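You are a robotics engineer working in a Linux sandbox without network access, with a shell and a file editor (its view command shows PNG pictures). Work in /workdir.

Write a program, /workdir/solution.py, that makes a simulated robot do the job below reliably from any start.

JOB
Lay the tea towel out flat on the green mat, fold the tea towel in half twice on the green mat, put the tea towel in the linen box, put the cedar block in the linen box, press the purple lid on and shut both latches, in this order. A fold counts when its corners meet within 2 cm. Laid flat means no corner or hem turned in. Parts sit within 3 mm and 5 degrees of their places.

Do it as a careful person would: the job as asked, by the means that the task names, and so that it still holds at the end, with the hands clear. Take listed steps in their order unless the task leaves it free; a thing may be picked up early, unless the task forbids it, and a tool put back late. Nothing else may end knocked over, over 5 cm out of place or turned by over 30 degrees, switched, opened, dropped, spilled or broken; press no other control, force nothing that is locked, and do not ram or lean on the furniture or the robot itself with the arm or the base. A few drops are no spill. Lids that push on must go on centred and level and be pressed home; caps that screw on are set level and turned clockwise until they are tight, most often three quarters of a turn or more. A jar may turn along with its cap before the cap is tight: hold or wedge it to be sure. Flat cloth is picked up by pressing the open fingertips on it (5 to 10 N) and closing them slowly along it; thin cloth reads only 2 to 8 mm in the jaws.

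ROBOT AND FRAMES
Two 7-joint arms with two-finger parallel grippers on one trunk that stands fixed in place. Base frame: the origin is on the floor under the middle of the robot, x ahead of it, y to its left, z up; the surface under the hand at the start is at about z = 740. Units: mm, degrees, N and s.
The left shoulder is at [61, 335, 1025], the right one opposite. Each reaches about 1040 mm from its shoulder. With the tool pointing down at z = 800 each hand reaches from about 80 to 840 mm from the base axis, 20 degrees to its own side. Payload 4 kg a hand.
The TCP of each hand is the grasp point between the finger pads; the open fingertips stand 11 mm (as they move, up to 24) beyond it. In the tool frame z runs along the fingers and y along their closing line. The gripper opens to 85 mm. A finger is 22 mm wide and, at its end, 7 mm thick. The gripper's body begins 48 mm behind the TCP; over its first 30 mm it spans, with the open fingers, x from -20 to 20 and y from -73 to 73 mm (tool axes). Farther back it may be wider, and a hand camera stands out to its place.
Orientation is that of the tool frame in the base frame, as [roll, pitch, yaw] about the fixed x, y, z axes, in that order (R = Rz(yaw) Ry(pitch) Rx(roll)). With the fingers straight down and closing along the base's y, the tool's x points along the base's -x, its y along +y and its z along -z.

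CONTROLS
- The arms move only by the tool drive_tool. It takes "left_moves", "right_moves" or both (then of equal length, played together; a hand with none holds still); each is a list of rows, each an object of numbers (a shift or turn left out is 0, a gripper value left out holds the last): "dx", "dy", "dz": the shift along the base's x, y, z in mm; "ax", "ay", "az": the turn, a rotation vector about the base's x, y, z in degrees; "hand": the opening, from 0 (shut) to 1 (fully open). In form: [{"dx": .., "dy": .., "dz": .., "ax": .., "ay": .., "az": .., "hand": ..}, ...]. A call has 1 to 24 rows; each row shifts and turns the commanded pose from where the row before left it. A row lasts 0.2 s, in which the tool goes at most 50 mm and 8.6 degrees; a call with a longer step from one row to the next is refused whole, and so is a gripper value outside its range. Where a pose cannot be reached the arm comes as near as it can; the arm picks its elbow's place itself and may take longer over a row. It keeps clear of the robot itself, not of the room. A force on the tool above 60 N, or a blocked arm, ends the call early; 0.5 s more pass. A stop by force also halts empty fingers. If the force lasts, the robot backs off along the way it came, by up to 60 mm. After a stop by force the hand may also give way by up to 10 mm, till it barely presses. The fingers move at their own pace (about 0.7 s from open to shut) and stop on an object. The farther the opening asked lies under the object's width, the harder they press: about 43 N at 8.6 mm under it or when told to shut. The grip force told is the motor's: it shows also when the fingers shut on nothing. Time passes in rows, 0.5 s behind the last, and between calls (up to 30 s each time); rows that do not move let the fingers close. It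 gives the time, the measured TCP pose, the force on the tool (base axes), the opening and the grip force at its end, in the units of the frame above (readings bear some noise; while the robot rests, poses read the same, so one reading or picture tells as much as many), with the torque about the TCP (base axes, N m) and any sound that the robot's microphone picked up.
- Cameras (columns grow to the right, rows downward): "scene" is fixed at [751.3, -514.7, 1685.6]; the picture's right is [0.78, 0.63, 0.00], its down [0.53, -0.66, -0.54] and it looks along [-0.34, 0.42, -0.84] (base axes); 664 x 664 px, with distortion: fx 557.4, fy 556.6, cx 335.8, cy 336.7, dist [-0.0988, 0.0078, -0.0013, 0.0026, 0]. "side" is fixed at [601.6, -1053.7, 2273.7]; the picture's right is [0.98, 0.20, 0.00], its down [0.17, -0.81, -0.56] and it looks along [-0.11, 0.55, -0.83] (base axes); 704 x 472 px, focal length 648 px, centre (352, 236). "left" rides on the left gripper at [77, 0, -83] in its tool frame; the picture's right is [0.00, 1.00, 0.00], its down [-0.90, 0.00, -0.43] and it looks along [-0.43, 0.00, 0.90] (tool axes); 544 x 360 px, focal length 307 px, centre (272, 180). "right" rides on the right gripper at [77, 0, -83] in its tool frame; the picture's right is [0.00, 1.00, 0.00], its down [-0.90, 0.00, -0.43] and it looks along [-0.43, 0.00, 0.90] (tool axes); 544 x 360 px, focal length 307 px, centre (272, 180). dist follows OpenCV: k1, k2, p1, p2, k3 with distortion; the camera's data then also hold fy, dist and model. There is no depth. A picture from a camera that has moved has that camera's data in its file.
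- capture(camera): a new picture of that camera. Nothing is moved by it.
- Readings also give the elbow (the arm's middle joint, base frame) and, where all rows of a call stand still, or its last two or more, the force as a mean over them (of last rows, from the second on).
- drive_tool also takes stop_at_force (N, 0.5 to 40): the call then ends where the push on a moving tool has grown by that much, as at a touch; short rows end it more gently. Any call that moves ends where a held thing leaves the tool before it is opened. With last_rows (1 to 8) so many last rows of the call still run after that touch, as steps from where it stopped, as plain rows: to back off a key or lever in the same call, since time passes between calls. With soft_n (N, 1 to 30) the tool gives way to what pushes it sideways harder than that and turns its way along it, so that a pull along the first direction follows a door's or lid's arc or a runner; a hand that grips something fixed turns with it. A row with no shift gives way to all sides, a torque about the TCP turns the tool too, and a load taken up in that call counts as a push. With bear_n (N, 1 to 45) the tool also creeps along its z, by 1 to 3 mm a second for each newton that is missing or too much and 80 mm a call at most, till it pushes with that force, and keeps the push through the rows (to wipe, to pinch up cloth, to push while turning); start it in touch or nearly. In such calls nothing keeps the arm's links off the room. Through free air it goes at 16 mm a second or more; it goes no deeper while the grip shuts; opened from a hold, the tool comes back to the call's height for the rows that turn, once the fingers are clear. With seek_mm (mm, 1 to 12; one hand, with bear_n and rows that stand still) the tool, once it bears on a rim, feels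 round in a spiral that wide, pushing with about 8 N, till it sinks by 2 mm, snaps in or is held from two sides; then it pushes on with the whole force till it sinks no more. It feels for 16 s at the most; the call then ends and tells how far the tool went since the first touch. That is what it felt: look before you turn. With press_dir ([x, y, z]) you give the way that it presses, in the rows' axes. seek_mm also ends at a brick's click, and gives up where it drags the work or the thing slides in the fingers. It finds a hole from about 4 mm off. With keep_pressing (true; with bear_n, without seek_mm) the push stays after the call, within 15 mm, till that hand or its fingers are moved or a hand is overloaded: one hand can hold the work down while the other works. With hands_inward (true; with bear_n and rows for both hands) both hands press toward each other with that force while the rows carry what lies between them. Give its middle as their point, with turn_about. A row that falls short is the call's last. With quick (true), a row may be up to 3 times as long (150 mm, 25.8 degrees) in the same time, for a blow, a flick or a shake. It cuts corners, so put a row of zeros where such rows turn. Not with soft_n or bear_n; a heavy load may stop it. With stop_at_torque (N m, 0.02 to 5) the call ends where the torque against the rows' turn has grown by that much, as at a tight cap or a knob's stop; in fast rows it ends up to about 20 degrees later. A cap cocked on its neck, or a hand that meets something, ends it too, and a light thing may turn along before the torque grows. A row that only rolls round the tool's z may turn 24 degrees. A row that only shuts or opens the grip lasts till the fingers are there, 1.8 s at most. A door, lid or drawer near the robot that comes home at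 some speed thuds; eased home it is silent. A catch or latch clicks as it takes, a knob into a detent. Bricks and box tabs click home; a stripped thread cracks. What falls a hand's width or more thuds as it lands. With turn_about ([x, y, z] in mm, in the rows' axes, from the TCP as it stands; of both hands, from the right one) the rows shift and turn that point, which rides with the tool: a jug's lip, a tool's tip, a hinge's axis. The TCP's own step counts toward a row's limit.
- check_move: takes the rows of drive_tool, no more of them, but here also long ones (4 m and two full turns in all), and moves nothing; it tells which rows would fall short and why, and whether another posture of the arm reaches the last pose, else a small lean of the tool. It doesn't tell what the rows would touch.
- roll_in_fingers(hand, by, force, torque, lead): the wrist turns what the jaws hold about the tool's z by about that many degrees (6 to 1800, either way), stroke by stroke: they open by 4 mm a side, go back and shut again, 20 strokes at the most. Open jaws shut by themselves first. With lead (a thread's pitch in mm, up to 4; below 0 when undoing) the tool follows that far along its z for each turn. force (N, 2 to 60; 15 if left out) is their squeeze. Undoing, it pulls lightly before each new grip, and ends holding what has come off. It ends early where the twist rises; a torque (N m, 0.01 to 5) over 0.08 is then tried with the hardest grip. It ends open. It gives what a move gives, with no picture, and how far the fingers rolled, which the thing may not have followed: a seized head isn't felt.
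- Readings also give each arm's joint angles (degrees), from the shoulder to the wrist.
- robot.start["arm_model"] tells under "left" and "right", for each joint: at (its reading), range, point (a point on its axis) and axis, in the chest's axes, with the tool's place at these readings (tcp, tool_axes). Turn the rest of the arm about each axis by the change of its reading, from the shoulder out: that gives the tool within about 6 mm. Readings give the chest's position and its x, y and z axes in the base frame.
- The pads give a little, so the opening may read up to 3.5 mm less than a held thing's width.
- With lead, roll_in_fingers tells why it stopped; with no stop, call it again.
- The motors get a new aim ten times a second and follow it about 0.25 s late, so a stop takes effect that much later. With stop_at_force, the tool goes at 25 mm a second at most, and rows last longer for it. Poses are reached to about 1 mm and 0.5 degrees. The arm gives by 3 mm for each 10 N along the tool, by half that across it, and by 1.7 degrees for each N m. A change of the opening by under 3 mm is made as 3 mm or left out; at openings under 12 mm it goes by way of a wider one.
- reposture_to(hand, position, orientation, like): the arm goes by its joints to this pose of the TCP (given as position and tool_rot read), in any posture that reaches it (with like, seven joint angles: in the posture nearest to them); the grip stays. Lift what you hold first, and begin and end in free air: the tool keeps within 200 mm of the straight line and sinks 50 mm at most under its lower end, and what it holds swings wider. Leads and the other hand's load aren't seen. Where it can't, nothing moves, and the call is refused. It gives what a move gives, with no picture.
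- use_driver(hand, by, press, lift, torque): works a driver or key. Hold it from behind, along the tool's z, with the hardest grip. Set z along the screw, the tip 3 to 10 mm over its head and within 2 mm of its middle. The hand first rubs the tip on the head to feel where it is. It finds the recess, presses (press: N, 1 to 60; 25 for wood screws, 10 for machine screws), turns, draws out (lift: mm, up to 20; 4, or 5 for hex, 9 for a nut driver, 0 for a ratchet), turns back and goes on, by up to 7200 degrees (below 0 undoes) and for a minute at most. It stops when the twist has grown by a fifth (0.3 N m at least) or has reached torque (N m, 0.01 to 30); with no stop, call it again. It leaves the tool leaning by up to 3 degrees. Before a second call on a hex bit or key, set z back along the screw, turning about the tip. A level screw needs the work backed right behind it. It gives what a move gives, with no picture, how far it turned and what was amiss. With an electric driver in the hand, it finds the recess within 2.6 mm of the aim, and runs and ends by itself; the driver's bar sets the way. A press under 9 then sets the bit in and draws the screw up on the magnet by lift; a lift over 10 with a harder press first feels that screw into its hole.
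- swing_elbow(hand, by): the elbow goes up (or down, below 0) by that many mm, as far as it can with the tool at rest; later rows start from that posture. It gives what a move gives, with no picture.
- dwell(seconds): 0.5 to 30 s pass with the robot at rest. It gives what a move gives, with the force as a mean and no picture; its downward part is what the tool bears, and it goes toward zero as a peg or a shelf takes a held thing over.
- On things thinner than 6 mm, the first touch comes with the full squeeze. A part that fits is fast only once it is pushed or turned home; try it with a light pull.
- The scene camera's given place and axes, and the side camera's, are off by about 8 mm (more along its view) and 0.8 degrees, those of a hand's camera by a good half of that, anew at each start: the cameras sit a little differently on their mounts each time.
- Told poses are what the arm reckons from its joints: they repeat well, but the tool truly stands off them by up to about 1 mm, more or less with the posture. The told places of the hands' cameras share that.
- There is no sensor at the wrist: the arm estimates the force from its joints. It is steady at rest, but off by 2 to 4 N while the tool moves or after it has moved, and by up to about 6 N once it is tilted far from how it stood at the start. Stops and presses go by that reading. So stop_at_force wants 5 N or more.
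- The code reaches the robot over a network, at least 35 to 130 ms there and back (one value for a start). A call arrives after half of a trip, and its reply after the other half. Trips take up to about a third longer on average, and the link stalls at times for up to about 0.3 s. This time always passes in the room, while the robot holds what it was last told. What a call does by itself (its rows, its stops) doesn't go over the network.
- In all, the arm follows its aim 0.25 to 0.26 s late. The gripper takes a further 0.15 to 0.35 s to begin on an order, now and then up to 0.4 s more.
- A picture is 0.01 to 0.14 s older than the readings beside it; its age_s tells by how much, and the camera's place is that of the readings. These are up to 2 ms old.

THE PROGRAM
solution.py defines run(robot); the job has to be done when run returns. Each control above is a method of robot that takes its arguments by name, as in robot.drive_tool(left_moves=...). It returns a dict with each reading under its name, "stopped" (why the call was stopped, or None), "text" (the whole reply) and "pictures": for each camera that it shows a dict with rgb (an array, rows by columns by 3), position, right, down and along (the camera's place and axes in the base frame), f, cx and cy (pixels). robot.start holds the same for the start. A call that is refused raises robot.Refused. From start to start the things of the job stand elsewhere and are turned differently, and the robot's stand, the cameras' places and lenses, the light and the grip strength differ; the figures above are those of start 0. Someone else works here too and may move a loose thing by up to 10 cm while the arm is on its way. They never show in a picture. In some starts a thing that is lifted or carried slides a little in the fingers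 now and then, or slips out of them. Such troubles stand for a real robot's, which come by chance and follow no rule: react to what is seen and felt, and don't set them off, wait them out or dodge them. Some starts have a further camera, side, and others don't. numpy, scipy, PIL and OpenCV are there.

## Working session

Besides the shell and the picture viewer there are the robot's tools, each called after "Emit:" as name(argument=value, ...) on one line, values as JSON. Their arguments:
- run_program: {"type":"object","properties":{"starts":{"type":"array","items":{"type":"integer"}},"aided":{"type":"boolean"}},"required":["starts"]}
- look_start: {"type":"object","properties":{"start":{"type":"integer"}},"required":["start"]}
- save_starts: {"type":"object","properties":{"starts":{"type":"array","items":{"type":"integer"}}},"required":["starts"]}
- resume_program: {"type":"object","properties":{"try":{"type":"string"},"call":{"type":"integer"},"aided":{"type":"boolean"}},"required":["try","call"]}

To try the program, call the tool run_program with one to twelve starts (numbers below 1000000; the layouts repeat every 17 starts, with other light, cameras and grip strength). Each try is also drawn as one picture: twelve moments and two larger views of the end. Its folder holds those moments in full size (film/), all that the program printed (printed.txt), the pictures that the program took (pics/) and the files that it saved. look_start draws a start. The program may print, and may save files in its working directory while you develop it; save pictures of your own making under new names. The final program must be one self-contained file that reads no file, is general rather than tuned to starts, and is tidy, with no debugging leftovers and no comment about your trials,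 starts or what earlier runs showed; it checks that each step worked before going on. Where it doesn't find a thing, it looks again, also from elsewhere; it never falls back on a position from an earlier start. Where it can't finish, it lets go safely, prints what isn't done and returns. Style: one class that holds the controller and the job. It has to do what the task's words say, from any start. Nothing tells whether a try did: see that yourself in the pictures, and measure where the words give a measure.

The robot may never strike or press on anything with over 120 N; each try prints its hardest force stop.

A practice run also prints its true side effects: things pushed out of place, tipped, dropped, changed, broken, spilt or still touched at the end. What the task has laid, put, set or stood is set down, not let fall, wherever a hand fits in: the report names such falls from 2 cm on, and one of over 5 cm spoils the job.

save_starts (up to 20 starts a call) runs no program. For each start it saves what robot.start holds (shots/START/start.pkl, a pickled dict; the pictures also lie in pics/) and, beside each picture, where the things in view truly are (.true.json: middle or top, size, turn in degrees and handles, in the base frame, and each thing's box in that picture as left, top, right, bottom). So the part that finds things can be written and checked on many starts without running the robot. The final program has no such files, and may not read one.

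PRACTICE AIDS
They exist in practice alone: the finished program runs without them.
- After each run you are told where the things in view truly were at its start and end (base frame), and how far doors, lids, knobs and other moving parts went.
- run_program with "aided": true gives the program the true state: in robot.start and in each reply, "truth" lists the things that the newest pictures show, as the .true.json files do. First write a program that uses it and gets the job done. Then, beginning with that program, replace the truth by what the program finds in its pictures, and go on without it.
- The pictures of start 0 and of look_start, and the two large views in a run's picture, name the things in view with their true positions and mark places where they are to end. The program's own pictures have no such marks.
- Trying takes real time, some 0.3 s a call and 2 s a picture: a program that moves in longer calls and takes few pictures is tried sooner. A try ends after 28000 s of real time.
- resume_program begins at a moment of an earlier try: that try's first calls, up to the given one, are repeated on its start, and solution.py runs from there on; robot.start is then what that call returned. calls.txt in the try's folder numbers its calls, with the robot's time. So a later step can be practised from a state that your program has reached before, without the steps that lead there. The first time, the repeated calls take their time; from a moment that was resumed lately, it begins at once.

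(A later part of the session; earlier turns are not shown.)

```bash
cd /workdir && cat src/00_head.py src/10_arms.py src/20_eyes.py
```

```text
"""Spreads and folds a tea towel, packs it into the linen box with a cedar block and latches the lid.

A pose is an array [x, y, z, yaw, lean_x, lean_y]. With yaw 0 the fingers close along the base's y
and the hand camera looks ahead; the lean (degrees) tips the fingers from straight down toward x and y.
Pictures are judged by their tone: warmth (log R/B), greenness and log brightness, all against the table.
"""
import itertools
import math

import cv2
import numpy as np
from scipy import ndimage
from scipy.optimize import least_squares
from scipy.spatial.transform import Rotation

SIDE = {'left': 1, 'right': -1}
TABLE_Z = 740.0
MAT_Z = TABLE_Z + 3
MAT_SIZE = (320.0, 450.0)
CAMERA_AT = np.array([77.0, 0.0, -83.0])
CAMERA_DIP = 25.5
UPPER_ARM, FOREARM, WRIST_TO_TCP = 420.8, 314.4, 309.5
TOWEL_SIZE, PINCH_WIDTH = np.array([392.0, 275.0]), 44.0
BLOCK_SIZE = (50.0, 30.0, 18.0)
LID_SIZE, LID_ROUNDING, HANDLE_SIZE, HANDLE_HEIGHT = (290.0, 220.0), 42.0, (124.0, 26.0), 13.5
RIM_Z, LID_HOME_Z, LATCH_Z = TABLE_Z + 70, TABLE_Z + 71, TABLE_Z + 45
LATCH_REACH, LATCH_SHUT = 181.0, 156.0


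class Unfinished(Exception):
    """A step of the job could not be done."""


def unit(v):
    v = np.asarray(v, float)
    return v / (np.linalg.norm(v) + 1e-12)


def norm(v):
    return float(np.linalg.norm(v))


def heading(v):
    return math.degrees(math.atan2(v[1], v[0]))


def toward(degrees):
    return np.array([math.cos(math.radians(degrees)), math.sin(math.radians(degrees))])


def wrap(degrees, period=360.0):
    return (degrees + period / 2) % period - period / 2


def turn2(degrees):
    return np.column_stack([toward(degrees), toward(degrees + 90)])


def tool_axes(yaw, lean):
    tip = Rotation.from_rotvec([lean[1], -lean[0], 0], degrees=True)
    return (tip * Rotation.from_euler('z', yaw, degrees=True)).as_matrix() @ np.diag([-1.0, 1.0, -1.0])


def other(hand):
    return 'right' if hand == 'left' else 'left'


def finger_length(width):
    """How far the fingertips stand beyond the TCP at an opening."""
    return float(np.interp(width, (0, 20, 36, 44, 60, 85), (24.1, 23.9, 22.8, 21.8, 19, 11)))


def shifted(pose, dx=0.0, dy=0.0, dz=0.0):
    return pose + [dx, dy, dz, 0, 0, 0]


class Job:
    """The controller of both arms, the eyes, and the steps of the job."""

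    def __init__(self, robot):
        self.robot = robot
        self.now = robot.start
        self.shoulder = {hand: np.add(robot.start['arm_model'][hand]['point'][1], robot.start['chest position'])
                         for hand in SIDE}
        self.white = {}
        self.mount_error = {}
        self.mat = None
        self.mat_size = np.array(MAT_SIZE)
        self.places = {}
        self.trail = 1
        self.first_pictures = []
        self.last_picture = None

    def say(self, *words):
        print(*words)

    # ---------------------------------------------------------------- arms

    def pose(self, hand):
        """The measured pose, with the yaw counted as the wrist is wound."""
        place = np.array(self.now[hand + '_position'], float)
        axes = Rotation.from_euler('xyz', self.now[hand + '_tool_rot'], degrees=True).as_matrix()
        lean = unit(axes[:2, 2]) * math.degrees(math.acos(min(1.0, -axes[2, 2])))
        yaw = -heading(tool_axes(0, lean).T @ axes[:, 0])
        wound = self.bearing(hand, place) + SIDE[hand] * (180 - self.now[hand + '_joint angles'][6])
        return np.r_[place, wound + wrap(yaw - wound), lean]

    def opening(self, hand):
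        return self.now[hand + '_gripper_width']

    def force(self, hand):
        return np.array(self.now[hand + '_ft_force'], float)

    def bearing(self, hand, place):
        return heading(np.asarray(place)[:2] - self.shoulder[hand][:2])

    def winding(self, hand, place, yaw):
        """How far the wrist stands from the middle of its range at this yaw."""
        return wrap(yaw - self.bearing(hand, place) - SIDE[hand] * 175)

    def reaches(self, hand, place, lean):
        fingers = tool_axes(0, lean)[:, 2]
        span = np.asarray(place) - WRIST_TO_TCP * fingers - self.shoulder[hand]
        length = norm(span)
        if not 258 < length < 718:
            return False
        rise = math.atan2(span[2], norm(span[:2])) - math.acos(
            (length ** 2 + FOREARM ** 2 - UPPER_ARM ** 2) / (2 * length * FOREARM))
        forearm = np.r_[unit(span[:2]) * math.cos(rise), math.sin(rise)]
        return forearm @ fingers > math.cos(math.radians(110))

    def least_lean(self, hand, place, way=None, most=60):
        """The smallest lean along `way` with which the hand reaches the place, or None."""
        way = toward(self.bearing(hand, place)) if way is None else way
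        for degrees in sorted(range(-most, most + 1, 2), key=abs):
            if self.reaches(hand, place, way * degrees):
                return way * degrees
        return None

    def aim(self, hand, place, yaw, lean=None):
        """A pose at the place; without a lean it leans as little as the arm's reach allows."""
        if lean is None:
            lean = self.least_lean(hand, place)
        if lean is None:
            raise Unfinished('a place is out of reach')
        return np.r_[place, self.bearing(hand, place) + SIDE[hand] * 175 + self.winding(hand, place, yaw), lean]

    def drive(self, rows, **options):
        """Plays rows, given by hand; tells whether they ran to their end."""
        for first in range(0, len(next(iter(rows.values()))), 24):
            moves = {hand + '_moves': part[first:first + 24] for hand, part in rows.items()}
            self.now = self.robot.drive_tool(**moves, **options)
            if self.now['stopped']:
                return False
        return True

    def move(self, ways, opening=None, step=45.0, settle=0, **options):
        """Moves hands together through their poses; tells whether they all arrived."""
        ways = {hand: np.atleast_2d(np.array(way, float)) for hand, way in ways.items()}
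        paths = {hand: [self.pose(hand)] for hand in ways}
        for leg in range(max(map(len, ways.values()))):
            change = {hand: way[min(leg, len(way) - 1)] - paths[hand][-1] for hand, way in ways.items()}
            count = max(math.ceil(max(norm(c[:3]) / step, norm(c[3:]) / 8, 0.01)) for c in change.values())
            for hand, path in paths.items():
                path += [path[-1] + change[hand] * (k + 1) / count for k in range(count)]
        rows = {}
        for hand, path in paths.items():
            rows[hand] = [self.row(a, b) for a, b in zip(path, path[1:])] + [{} for _ in range(settle)]
            width = opening.get(hand) if isinstance(opening, dict) else opening
            if width is not None:
                rows[hand][0]['hand'] = min(1.0, width / 85)
        if not self.drive(rows, **options):
            return False
        errors = [self.pose(hand) - way[-1] for hand, way in ways.items()]
        return all(norm(e[:3]) < 10 and norm(e[3:]) < 5 for e in errors)

    @staticmethod
    def row(a, b):
        turn = Rotation.from_matrix(tool_axes(b[3], b[4:]) @ tool_axes(a[3], a[4:]).T).as_rotvec(degrees=True)
        return dict(zip(('dx', 'dy', 'dz', 'ax', 'ay', 'az'), map(float, (*(b - a)[:3], *turn))))

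    def travel(self, ways, **options):
        """Moves through free air; a hand that falls short is sent on once more."""
        if self.move(ways, **options):
            return True
        ends = {hand: np.atleast_2d(way)[-1] for hand, way in ways.items()}
        return all([self.move({hand: end}) for hand, end in ends.items()])

    def lift(self, hands, height, **options):
        return self.move({hand: shifted(self.pose(hand), dz=height) for hand in hands}, **options)

    def grip(self, hands, width):
        self.drive({hand: [{'hand': min(1.0, width / 85)}] for hand in hands})

    def rest_pose(self, hand):
        """A pose out at the side that leaves room for the other arm."""
        return self.aim(hand, [370, SIDE[hand] * 600, TABLE_Z + 290], SIDE[hand] * 200, (10, SIDE[hand] * 8))

    def above(self, hand, pose, height):
        """A pose over the given one, drawn toward the middle of the arm's reach as far as that asks."""
        over = shifted(pose, dz=height)
        way = toward(self.bearing(hand, pose)) * (-10 if norm(pose[:2] - self.shoulder[hand][:2]) > 400 else 10)
        for _ in range(15):
            if not self.reaches(hand, over[:3], over[4:]):
                over[:2] += way
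        return over

    def level(self, hand):
        """The pose that the hand has, lifted to a height at which it clears all that is on the table."""
        pose = self.pose(hand)
        return self.above(hand, pose, max(0.0, TABLE_Z + 150 - pose[2]))

    def send(self, poses, loaded=False, **options):
        """Takes hands to poses over all that is on the table."""
        arrived = self.travel({hand: [self.level(hand), pose] for hand, pose in poses.items()}, **options)
        for hand, pose in poses.items():
            if self.now[hand + '_joint angles'][1] < -20 and not loaded and (not arrived or pose[2] < TABLE_Z + 180):
                out = pose[:2] - self.shoulder[hand][:2]
                place = self.shoulder[hand][:2] + unit(out) * np.clip(norm(out), 330, 600)
                self.unwind(hand, np.r_[place, TABLE_Z + 230, pose[3], 0, 0])
                arrived = self.travel({hand: pose})
        return arrived

    def go(self, poses, **options):
        """Sends hands to poses; a hand without a pose makes room."""
        return self.send({hand: poses.get(hand, self.rest_pose(hand)) for hand in SIDE}, **options)

    def at_tip(self, hand, tip, yaw, lean, width):
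        """The pose that puts the point between the fingertips at `tip`."""
        return self.aim(hand, np.asarray(tip, float) - finger_length(width) * tool_axes(yaw, lean)[:, 2], yaw, lean)

    def nearer_hand(self, place):
        return 'left' if place[1] > -60 else 'right'

    def unwind(self, hand, pose):
        """Takes the arm to a pose in its working posture: elbow up and ahead, the wrist wound as the yaw says."""
        self.travel({hand: self.above(hand, self.pose(hand), max(0.0, pose[2] - self.pose(hand)[2]))})
        turn = Rotation.from_matrix(tool_axes(pose[3], pose[4:])).as_euler('xyz', degrees=True)
        like = [-SIDE[hand] * self.bearing(hand, pose), 25, 0, 100, 0, 70, 5 - SIDE[hand] * self.winding(hand, pose, pose[3])]
        self.say('unwind', hand, self.now[hand + '_joint angles'], like)
        try:
            self.now = self.robot.reposture_to(hand=hand, position=pose[:3].tolist(), orientation=turn.tolist(), like=like)
        except self.robot.Refused:
            self.say('refused')
            self.travel({hand: pose})
        self.say('unwound', self.now[hand + '_joint angles'])
    # ---------------------------------------------------------------- eyes

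    def view_pose(self, hand, point, height, yaw, tilt=0.0):
        """The pose from which the hand's camera, `height` above the point, sees it clear of the fingers."""
        lean = toward(yaw) * (tilt - CAMERA_DIP)
        back = toward(yaw) * height * math.tan(math.radians(10 - tilt))
        camera = np.asarray(point, float) + np.r_[back, height]
        return self.aim(hand, camera - tool_axes(yaw, lean) @ CAMERA_AT, yaw, lean)

    def shoot(self, camera):
        self.last_picture = self.develop(camera, self.robot.capture(camera=camera)['pictures'][camera])
        return self.last_picture

    def develop(self, camera, picture):
        """Adds the tone to a picture, and the mask of the pixels that the fingers leave free."""
        log = np.log(cv2.GaussianBlur(picture['rgb'].astype(np.float32), (0, 0), 0.7) + 4)
        tone = np.dstack([log[..., 0] - log[..., 2], log[..., 1] - (log[..., 0] + log[..., 2]) / 2, log.mean(2)])
        picture = dict(picture, camera=camera, tone=tone, free=np.ones(tone.shape[:2], np.uint8))
        if camera in SIDE:
            pose, half = self.pose(camera), self.opening(camera) / 2
            axes = tool_axes(pose[3], pose[4:])
            for side in (-1, 1):
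                for block in ([(14, -4, 13, finger_length(2 * half) + 2), (15, -4, 16, -20)], [(22, -2, 24, -12), (22, -half, 72 - half, -50)]):
                    corners = [[x, side * (half + y), z] for reach, *ys, z in block for x in (-reach, reach) for y in ys]
                    outline = self.project(picture, pose[:3] + np.array(corners) @ axes.T)
                    cv2.fillConvexPoly(picture['free'], cv2.convexHull(outline.astype(np.int32)), 0)
        if camera not in self.white:
            pale = tone[(np.abs(tone[..., 0]) < 0.25) & (np.abs(tone[..., 1]) < 0.1) & (tone[..., 2] > 4)]
            self.white[camera] = np.median(pale, 0) if len(pale) > 500 else np.array([0, 0, 4.7])
        return picture

    def camera_frame(self, picture):
        """The camera's place and axes, set right by the measured error of its mount."""
        axes = np.column_stack([picture['right'], picture['down'], picture['along']])
        error = self.mount_error.get(picture['camera'], np.zeros(6))
        return picture['position'] + axes @ error[:3], axes @ Rotation.from_rotvec(error[3:], degrees=True).as_matrix()

    @staticmethod
    def lens(picture):
        matrix = np.array([[picture['f'], 0, picture['cx'] - 0.5],
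                           [0, picture.get('fy', picture['f']), picture['cy'] - 0.5], [0, 0, 1]])
        return matrix, np.array(picture.get('dist', np.zeros(5)), float)

    def project(self, picture, points):
        place, axes = self.camera_frame(picture)
        seen = (np.reshape(points, (-1, 3)) - place) @ axes
        x, y = np.clip(seen[:, :2] / np.maximum(seen[:, 2:], 1e-3), -1.5, 1.5).T
        matrix, (k1, k2, p1, p2, k3) = self.lens(picture)
        r2 = x * x + y * y
        gain = 1 + r2 * (k1 + r2 * (k2 + r2 * k3))
        bent = np.column_stack([x * gain + 2 * p1 * x * y + p2 * (r2 + 2 * x * x),
                                y * gain + p1 * (r2 + 2 * y * y) + 2 * p2 * x * y])
        return bent * np.diag(matrix)[:2] + matrix[:2, 2]

    def rays(self, picture, pixels):
        flat = cv2.undistortPoints(np.reshape(pixels, (-1, 1, 2)).astype(float), *self.lens(picture))[:, 0]
        return np.column_stack([flat, np.ones(len(flat))]) @ self.camera_frame(picture)[1].T

    def on_plane(self, picture, pixels, z):
        """Where the rays of the pixels meet the level plane at z."""
        place, rays = self.camera_frame(picture)[0], self.rays(picture, pixels)
        return (place + rays * ((z - place[2]) / rays[:, 2:]))[:, :2]

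    def sample(self, picture, xy, z):
        """The tone at points (an array of rows by columns by 2) of a level plane, and which of them are in view."""
        pixels = self.project(picture, np.dstack([xy, np.full(xy.shape[:2], z)]))
        pixels = pixels.reshape(xy.shape).astype(np.float32)
        tone = cv2.remap(picture['tone'], pixels, None, cv2.INTER_LINEAR, borderMode=cv2.BORDER_REPLICATE)
        seen = cv2.remap(picture['free'], pixels, None, cv2.INTER_NEAREST) > 0
        return tone - self.white[picture['camera']], seen

    @staticmethod
    def grid(middle, half, pitch=1.0):
        """Points of the plane round the middle; the first index runs along x, the second along y."""
        xs, ys = (m + np.arange(-h, h + pitch / 2, pitch) for m, h in zip(middle, half))
        return np.dstack(np.meshgrid(xs, ys, indexing='ij'))

    @staticmethod
    def shows(kind, tone):
        """Which points have the colour of that kind of thing."""
        warm, green, bright = np.moveaxis(tone, -1, 0)
        if kind == 'mat':
            return (green > 0.14) & (warm < 0) & (warm > -0.45)
        if kind == 'stripe':
            return (warm < -0.4) & (np.abs(green) < 0.15) & (bright > -1.9)
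        if kind == 'linen':
            return (warm > 0.04) & (warm < 0.25) & (np.abs(green) < 0.08) & (bright > -1.2)
        if kind == 'lid':
            return (green < -0.085) & (warm < -0.05) & (bright > -1.9)
        if kind == 'purple':
            return (green < -0.3) & (warm < -0.1)
        if kind == 'cedar':
            return (warm > 0.4) & (green < 0.05) & (green > -0.2) & (bright > -1.9)
        return (warm > 0.5) & (green > 0.3)

    @staticmethod
    def blobs(mask, clean=3):
        """The connected parts of a mask, largest first."""
        mask = cv2.morphologyEx(mask.astype(np.uint8), cv2.MORPH_OPEN, np.ones((clean, clean), np.uint8))
        count, labels, stats, _ = cv2.connectedComponentsWithStats(mask)
        return [labels == k for k in sorted(range(1, count), key=lambda k: -stats[k, cv2.CC_STAT_AREA])[:12]]

    @staticmethod
    def rectangle(points):
        """Middle, heading of the long side, and (long, short) size of the tightest rectangle round the points."""
        middle, size, angle = cv2.minAreaRect(points.astype(np.float32))
        return np.array(middle), wrap(angle + 90 * (size[1] > size[0]), 180), np.sort(size)[::-1]

    def edge_pixels(self, picture, points, normals, z, channel, levels, reach):
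        """Pixels on an edge near the points: going along the normals, a channel of the tone passes from
        about levels[0] to about levels[1]. Returns them with the indices of their points."""
        steps = np.arange(-reach - 5, reach + 5.1, 0.5)
        tone, seen = self.sample(picture, points[:, None] + normals[:, None] * steps[:, None], z)
        share = (tone[..., channel] - levels[0]) / (levels[1] - levels[0])
        found, kept = [], []
        for k in np.flatnonzero(seen.all(1)):
            jump = np.convolve(share[k], np.r_[np.ones(8), 0, -np.ones(8)] / 8, 'same')
            at = 10 + int(np.argmax(jump[10:-10]))
            inner, outer = tone[k, at - 10:at - 5], tone[k, at + 6:at + 11]
            if abs(share[k, at - 10:at - 5].mean()) > 0.35 or abs(share[k, at + 6:at + 11].mean() - 1) > 0.35:
                continue
            low, high = self.linear(inner).mean(0), self.linear(outer).mean(0)
            mix = (self.linear(tone[k, at - 6:at + 7]) - low) @ (high - low) / norm(high - low) ** 2
            found.append(points[k] + normals[k] * (steps[at] + 0.5 * (6.5 - np.clip(mix, 0, 1).sum())))
            kept.append(k)
        found = np.reshape(found, (-1, 2))
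        return self.project(picture, np.column_stack([found, np.full(len(found), z)])), np.array(kept, int)

    @staticmethod
    def linear(tone):
        """Red, green and blue of a tone."""
        return np.exp(tone @ np.array([[0.5, 0, -0.5], [-1 / 3, 2 / 3, -1 / 3], [1, 1, 1]]))
```

```bash
cd /workdir && cat src/50_cloth.py src/54_fold.py
```

```text
    # ---------------------------------------------------------------- handling cloth

    def plan_pinch(self, hand, xy, closing, swing=0.0, slants=(0, 15, -15, 30, -30)):
        """The pose at which the open fingertips stand round xy and close along the heading `closing`, with room in
        the wrist to turn on by `swing`, or None. It leans only across that line, so that both fingers touch."""
        z = (MAT_Z if self.over_mat(xy) else TABLE_Z) + 2
        plans = []
        for slant, quarter in itertools.product(slants, (90, -90)):
            yaw = closing + slant + quarter
            wound = max(abs(self.winding(hand, xy, yaw) + turn) for turn in (0, swing))
            lean = self.least_lean(hand, np.r_[xy, z + 30], toward(yaw), 24)
            if lean is not None and wound < 160:
                tip = np.r_[xy + unit(lean) * min(6, norm(lean)), z + 0.19 * norm(lean)]
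                plans.append((abs(slant) + norm(lean) + 0.05 * wound, self.at_tip(hand, tip, yaw, lean, PINCH_WIDTH)))
        return min(plans, key=lambda plan: plan[0])[1] if plans else None

    def plan_corner(self, hand, corner, goal, across=False):
        """The pose that pinches a corner, closing along its long edge or across it, and the yaw with which the hand
        then has the long edge run along the heading `goal`; None if the hand can't do that."""
        swing = wrap(goal - heading(corner['long']))
        first, second, depth = ('short', 'long', 38) if across else ('long', 'short', 27)
        pose = self.plan_pinch(hand, corner['place'] + corner[first] * depth + corner[second] * 12, heading(corner[first]), swing)
        return None if pose is None else (pose, pose[3] + swing)

    def plan_tip(self, hand, tip, goal):
        """The same for a bunched tip, taken between the fingers; `goal` is the heading for the way into the cloth."""
        swing = wrap(goal - heading(tip['inward']))
        pose = self.plan_pinch(hand, tip['place'] + tip['inward'] * 24, heading(tip['inward']) + 90, swing)
        return None if pose is None else (pose, pose[3] + swing)

    def hover(self, poses):
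        """Takes the hands, opened for a pinch, over their poses."""
        self.send({hand: self.above(hand, pose, 105) for hand, pose in poses.items()}, opening=PINCH_WIDTH)

    def corner_again(self, hand, corner, within=40):
        """The same corner as the hand's camera sees it now, or None."""
        found = self.see_corners(self.shoot(hand), corner['place'], (within + 60,) * 2, MAT_Z + 2 * self.over_mat(corner['place']))
        alike = [new for new in found if norm(new['place'] - corner['place']) < within
                 and min(new['long'] @ corner['long'], new['short'] @ corner['short']) > 0.7]
        return alike[0] if alike else None

    def press(self, hands, force, rows=7):
        self.drive({hand: [{}] * rows for hand in hands}, bear_n=force, press_dir=[0, 0, -1])

    def shut(self, hands):
        """Waits till the shutting fingers squeeze."""
        for _ in range(5):
            if min(self.now[hand + '_gripper_force'] for hand in hands) < 15:
                self.drive({hand: [{'hand': 0}] for hand in hands})

    def pinch(self, poses):
        """Presses the open fingertips on the cloth, shuts them slowly along it and lifts them a little;
        tells whether all hands hold it."""
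        self.move({hand: shifted(pose, dz=6) for hand, pose in poses.items()}, opening=PINCH_WIDTH, step=25)
        self.press(poses, 7)
        widths = [*np.arange(PINCH_WIDTH, 12, -6), 0]
        rows = [{'dx': 0.3 * (-1) ** k, 'dz': finger_length(b) - finger_length(a), 'hand': float(b / 85)}
                for k, (a, b) in enumerate(zip(widths, widths[1:]))]
        self.drive({hand: rows + [{}] * 3 for hand in poses})
        self.shut(poses)
        self.trace('pinched', poses)
        self.lift(poses, 15, step=8)
        self.trace('lifted', poses)
        return all(map(self.holds_cloth, poses))

    def pinch_firmly(self, poses, inward):
        """Pinches; a hand that comes up empty tries again, farther along its way into the cloth."""
        for depth in (0, 7, 14):
            if self.pinch({hand: shifted(pose, *inward[hand] * depth) for hand, pose in poses.items()}):
                return True
            poses = {hand: pose for hand, pose in poses.items() if not self.holds_cloth(hand)}
            self.lift(poses, 10)
            self.grip(poses, PINCH_WIDTH)
        return False

    def plan_sweep(self, hand, edge, inward, width, rise):
        """Poses, each with its opening, in which the inner finger rests on the cloth, `rise` higher than the outer
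        one, while that slides over the mat and gathers the edge with all its layers."""
        way = []
        for opening in (*np.arange(width, 12, -6), 0):
            tip = np.r_[edge + inward * (width - 4 - max(opening, 6) / 2), MAT_Z + 3 + rise / 2]
            lean = inward * math.degrees(math.asin(rise / (max(opening, 14) + 7)))
            yaw = min((heading(inward) + quarter for quarter in (90, -90)), key=lambda yaw: abs(wrap(yaw - 90)))
            way.append((self.at_tip(hand, tip, yaw, lean, opening), opening))
        return way

    def sweep(self, ways):
        """Takes the cloth by such ways; tells whether all hands hold it."""
        self.move({hand: shifted(way[0][0], dz=10) for hand, way in ways.items()}, step=25,
                  opening={hand: way[0][1] for hand, way in ways.items()})
        self.press(ways, 7, 8)
        self.trace('down', ways)
        self.drive({hand: [dict(self.row(a, b), hand=float(opening / 85)) for (a, _), (b, opening) in zip(way, way[1:])] + [{}] * 3
                    for hand, way in ways.items()})
        self.drive({hand: [{'hand': 0}] for hand in ways})
        self.trace('swept', ways)
        return all(map(self.holds_cloth, ways))

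    def unfold_hem(self, outward, height):
        """Lets go of an edge that has been turned over in the sweep, so that it springs open, and pats it down."""
        self.grip(SIDE, 60)
        self.lift(SIDE, 35, step=20)
        self.peek('sprung')
        over = {hand: shifted(self.pose(hand), *outward * 30) for hand in SIDE}
        self.move(over, opening=0, settle=2)
        self.move({hand: shifted(pose, dz=MAT_Z + height + 24 - pose[2]) for hand, pose in over.items()}, step=10, settle=5)
        self.trace('pat')
        self.move({hand: self.above(hand, self.pose(hand), 110) for hand in SIDE}, step=30)

    def holds_cloth(self, hand):
        return 0.6 < self.opening(hand) < 24 and self.now[hand + '_gripper_force'] > 2

    def span(self):
        return norm(self.pose('left')[:2] - self.pose('right')[:2])

    def draw_taut(self, longest):
        """Moves the hands apart till the cloth between them pulls, and returns their span."""
        way = unit(self.pose('left')[:2] - self.pose('right')[:2]) * max(1.0, longest - self.span()) / 2
        self.move({hand: shifted(self.pose(hand), *(side * way)) for hand, side in SIDE.items()}, step=4, stop_at_force=4)
        self.trace('taut')
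        return self.span()

    def holding(self, hand, tip, yaw):
        """The pose that has the shut fingertips at `tip`, with the wrist wound to that yaw."""
        lean = self.least_lean(hand, shifted(np.r_[tip, 0, 0, 0], dz=24)[:3])
        if lean is None:
            raise Unfinished('a place is out of reach')
        return np.r_[tip - finger_length(0) * tool_axes(yaw, lean)[:, 2], yaw, lean]

    def carry(self, yaws, line, course, step=35, origin=None):
        """Moves the hands that hold cloth through the stations of a course. A station is x, y, z from the origin (an
        x, y and heading; the mat's by default); the left fingertips stand off it by half of `line`, the right ones
        by as much the other way."""
        origin = self.mat if origin is None else origin
        ways = {hand: [self.holding(hand, np.r_[origin[:2] + turn2(origin[2]) @ ([x, y] + SIDE[hand] * np.asarray(line) / 2), MAT_Z + z], yaw)
                       for x, y, z in course] for hand, yaw in yaws.items()}
        arrived = self.move(ways, step=step)
        return all(map(self.holds_cloth, yaws)) and (arrived or self.travel({hand: way[-1] for hand, way in ways.items()}))

    def release(self, hands, width=24):
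        self.grip(hands, width)
        self.move({hand: self.above(hand, self.pose(hand), 90) for hand in hands}, step=25)

    def put_down(self):
        """Sets down on the mat whatever cloth the hands hold, and takes them away."""
        hands = [hand for hand in SIDE if self.holds_cloth(hand)]
        self.say('put down', hands)
        if len(hands) == 1 and self.pose(hands[0])[2] > MAT_Z + 70:
            hand, side = hands[0], SIDE[hands[0]]
            self.send({other(hand): self.rest_pose(other(hand))})
            self.carry({hand: self.pose(hand)[3]}, (0, 0), [(0, -side * 60, self.pose(hand)[2] - MAT_Z - 24), (0, side * 150, 25)])
        elif hands:
            self.travel({hand: shifted(self.pose(hand), dz=min(0.0, MAT_Z + 50 - self.pose(hand)[2])) for hand in hands})
        self.release(hands or list(SIDE), PINCH_WIDTH)

    # ---------------------------------------------------------------- folding the towel

    def look_close(self, hand):
        """The towel as a hovering hand sees it."""
        return self.see_towel(self.shoot(hand), self.mat[:2], (200, 250))

    def upright(self, hand, xy, z, yaw):
        """The pose that has the fingertips, opened for a pinch, round xy and z over the mat."""
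        return self.at_tip(hand, np.r_[xy, MAT_Z + z], yaw, (0, 0), PINCH_WIDTH)

    def leave_crease(self, way):
        """Lets go of a crease that lies on the mat, so that it stays at the towel's edge."""
        self.grip(SIDE, 22)
        self.move({hand: [shifted(self.pose(hand), *way * 6, 10), shifted(self.pose(hand), *way * 15, 70)] for hand in SIDE}, step=15)

    def fold_ends(self, frame):
        """The first fold: the hands lift the towel by the middles of its long edges, and drape it down again
        with its ends together. Tells whether they held it to the end."""
        edges = dict(left=frame['places'][[1, 2]].mean(0), right=frame['places'][[0, 3]].mean(0))
        angle = heading(edges['left'] - edges['right'])

        def grips():
            return {hand: self.upright(hand, edge - SIDE[hand] * 13 * toward(angle), 2, angle + 180) for hand, edge in edges.items()}

        for hand, pose in grips().items():
            self.hover({hand: pose})
        for hand, side in SIDE.items():
            towel = self.look_close(hand)
            if towel is None:
                return False
            edge = self.cloth_ends(towel, *self.middle_line(towel, edges[hand], angle))[int(side > 0)]
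            self.say('edge middle', hand, edges[hand], edge)
            if norm(edge - edges[hand]) > 12:
                return False
            edges[hand] = edge
        angle = heading(edges['left'] - edges['right'])
        yaws = {hand: side * 180 + self.mat[2] for hand, side in SIDE.items()}
        if not (self.pinch(grips()) and self.carry(yaws, (self.span(), 0), [(0, 20, 60), (0, 50, 190), (0, 150, 215)], step=30)):
            return False
        line = (self.draw_taut(275) - 4, 0)
        self.peek('drape1')
        if not self.carry(yaws, line, [(0, 110, 185), (0, 25, 120), (0, -65, 45), (0, -100, 8)], step=25):
            return False
        self.leave_crease(toward(self.mat[2] - 90))
        self.send({'right': self.rest_pose('right')})
        return True

    def take_side(self, towel, way, width, rise):
        """Takes the folded towel by its far side (way 1) or its near one (-1): the left hand by the corners, the right
        one near the first crease. Returns the towel's middle and heading, or None if the hands don't hold it."""
        middle, angle, _ = self.rectangle(towel['outline'])
        angle = self.mat[2] + wrap(angle - self.mat[2], 90)
        out, along = toward(angle) * way, toward(angle + 90)
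        reach, length = (np.max((towel['outline'] - middle) @ axis) - 2 for axis in (out, along))
        edges = dict(left=middle + out * reach + along * (length - 12), right=middle + out * reach - along * (length - 35))
        self.hover({hand: self.plan_sweep(hand, edge, -out, width, rise)[0][0] for hand, edge in edges.items()})
        for hand, edge in edges.items():
            close = self.look_close(hand)
            if close is None:
                return None
            if hand == 'left':
                edge = self.cloth_ends(close, edge - out * 20, heading(along))[1] - along * 12
            edge = self.cloth_ends(close, edge, heading(out))[1]
            self.say('side', hand, edges[hand], edge)
            if norm(edge - edges[hand]) > 12:
                return None
            edges[hand] = edge
        if not self.sweep({hand: self.plan_sweep(hand, edge, -out, width, rise) for hand, edge in edges.items()}):
            return None
        return np.r_[np.mean(list(edges.values()), 0) - out * reach, angle]

    def fold_sides(self, towel):
        """The second fold: the hands turn the far side over on to the near one. Tells whether they held it to the end."""
        origin = self.take_side(towel, 1, 48, 2)
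        if origin is None:
            return False
        yaws, line = {hand: self.pose(hand)[3] for hand in SIDE}, (0, self.span())
        course = [(95, 0, 25), (60, 0, 65), (0, 0, 80), (-55, 0, 60), (-85, 0, 28), (-95, 0, 12)]
        if not self.carry(yaws, line, course, step=14, origin=origin):
            return False
        self.unfold_hem(-toward(origin[2]), 5)
        return True

    def pack_towel(self, towel, box):
        """Takes the folded towel by the side at which its corners lie, turns it to lie along the box, and drapes it in.
        Tells whether the hands held it to the end."""
        origin = self.take_side(towel, -1, 50, 3)
        if origin is None:
            return False
        yaws, span = {hand: self.pose(hand)[3] for hand in SIDE}, self.span()
        self.shoot('left', 'swept'); self.shoot('right', 'swept')
        if not self.carry(yaws, (0, span), [(-20, 0, 30), (20, 0, 90), (65, 0, 150)], step=20, origin=origin):
            return False
        for turn in (22, 45, 68, 90):
            turned = dict(left=90 + self.mat[2] + turn, right=-270 + self.mat[2] + turn)
            if not self.carry(turned, toward(90 + turn) * span, [(turn / 3, -turn, 160 + turn / 3)]):
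                return False
        self.peek('over')
        course = [(-12, y, z) for y, z in ((180, 195), (-58, 190), (-70, 120), (-58, 95), (-25, 68), (10, 35), (28, 14))]
        if not self.carry(turned, (-span, 0), course, step=20, origin=box):
            return False
        self.trace('in'); self.peek('in'); self.shoot('right', 'in')
        self.unfold_hem(toward(box[2] + 90), 7)
        return True
```

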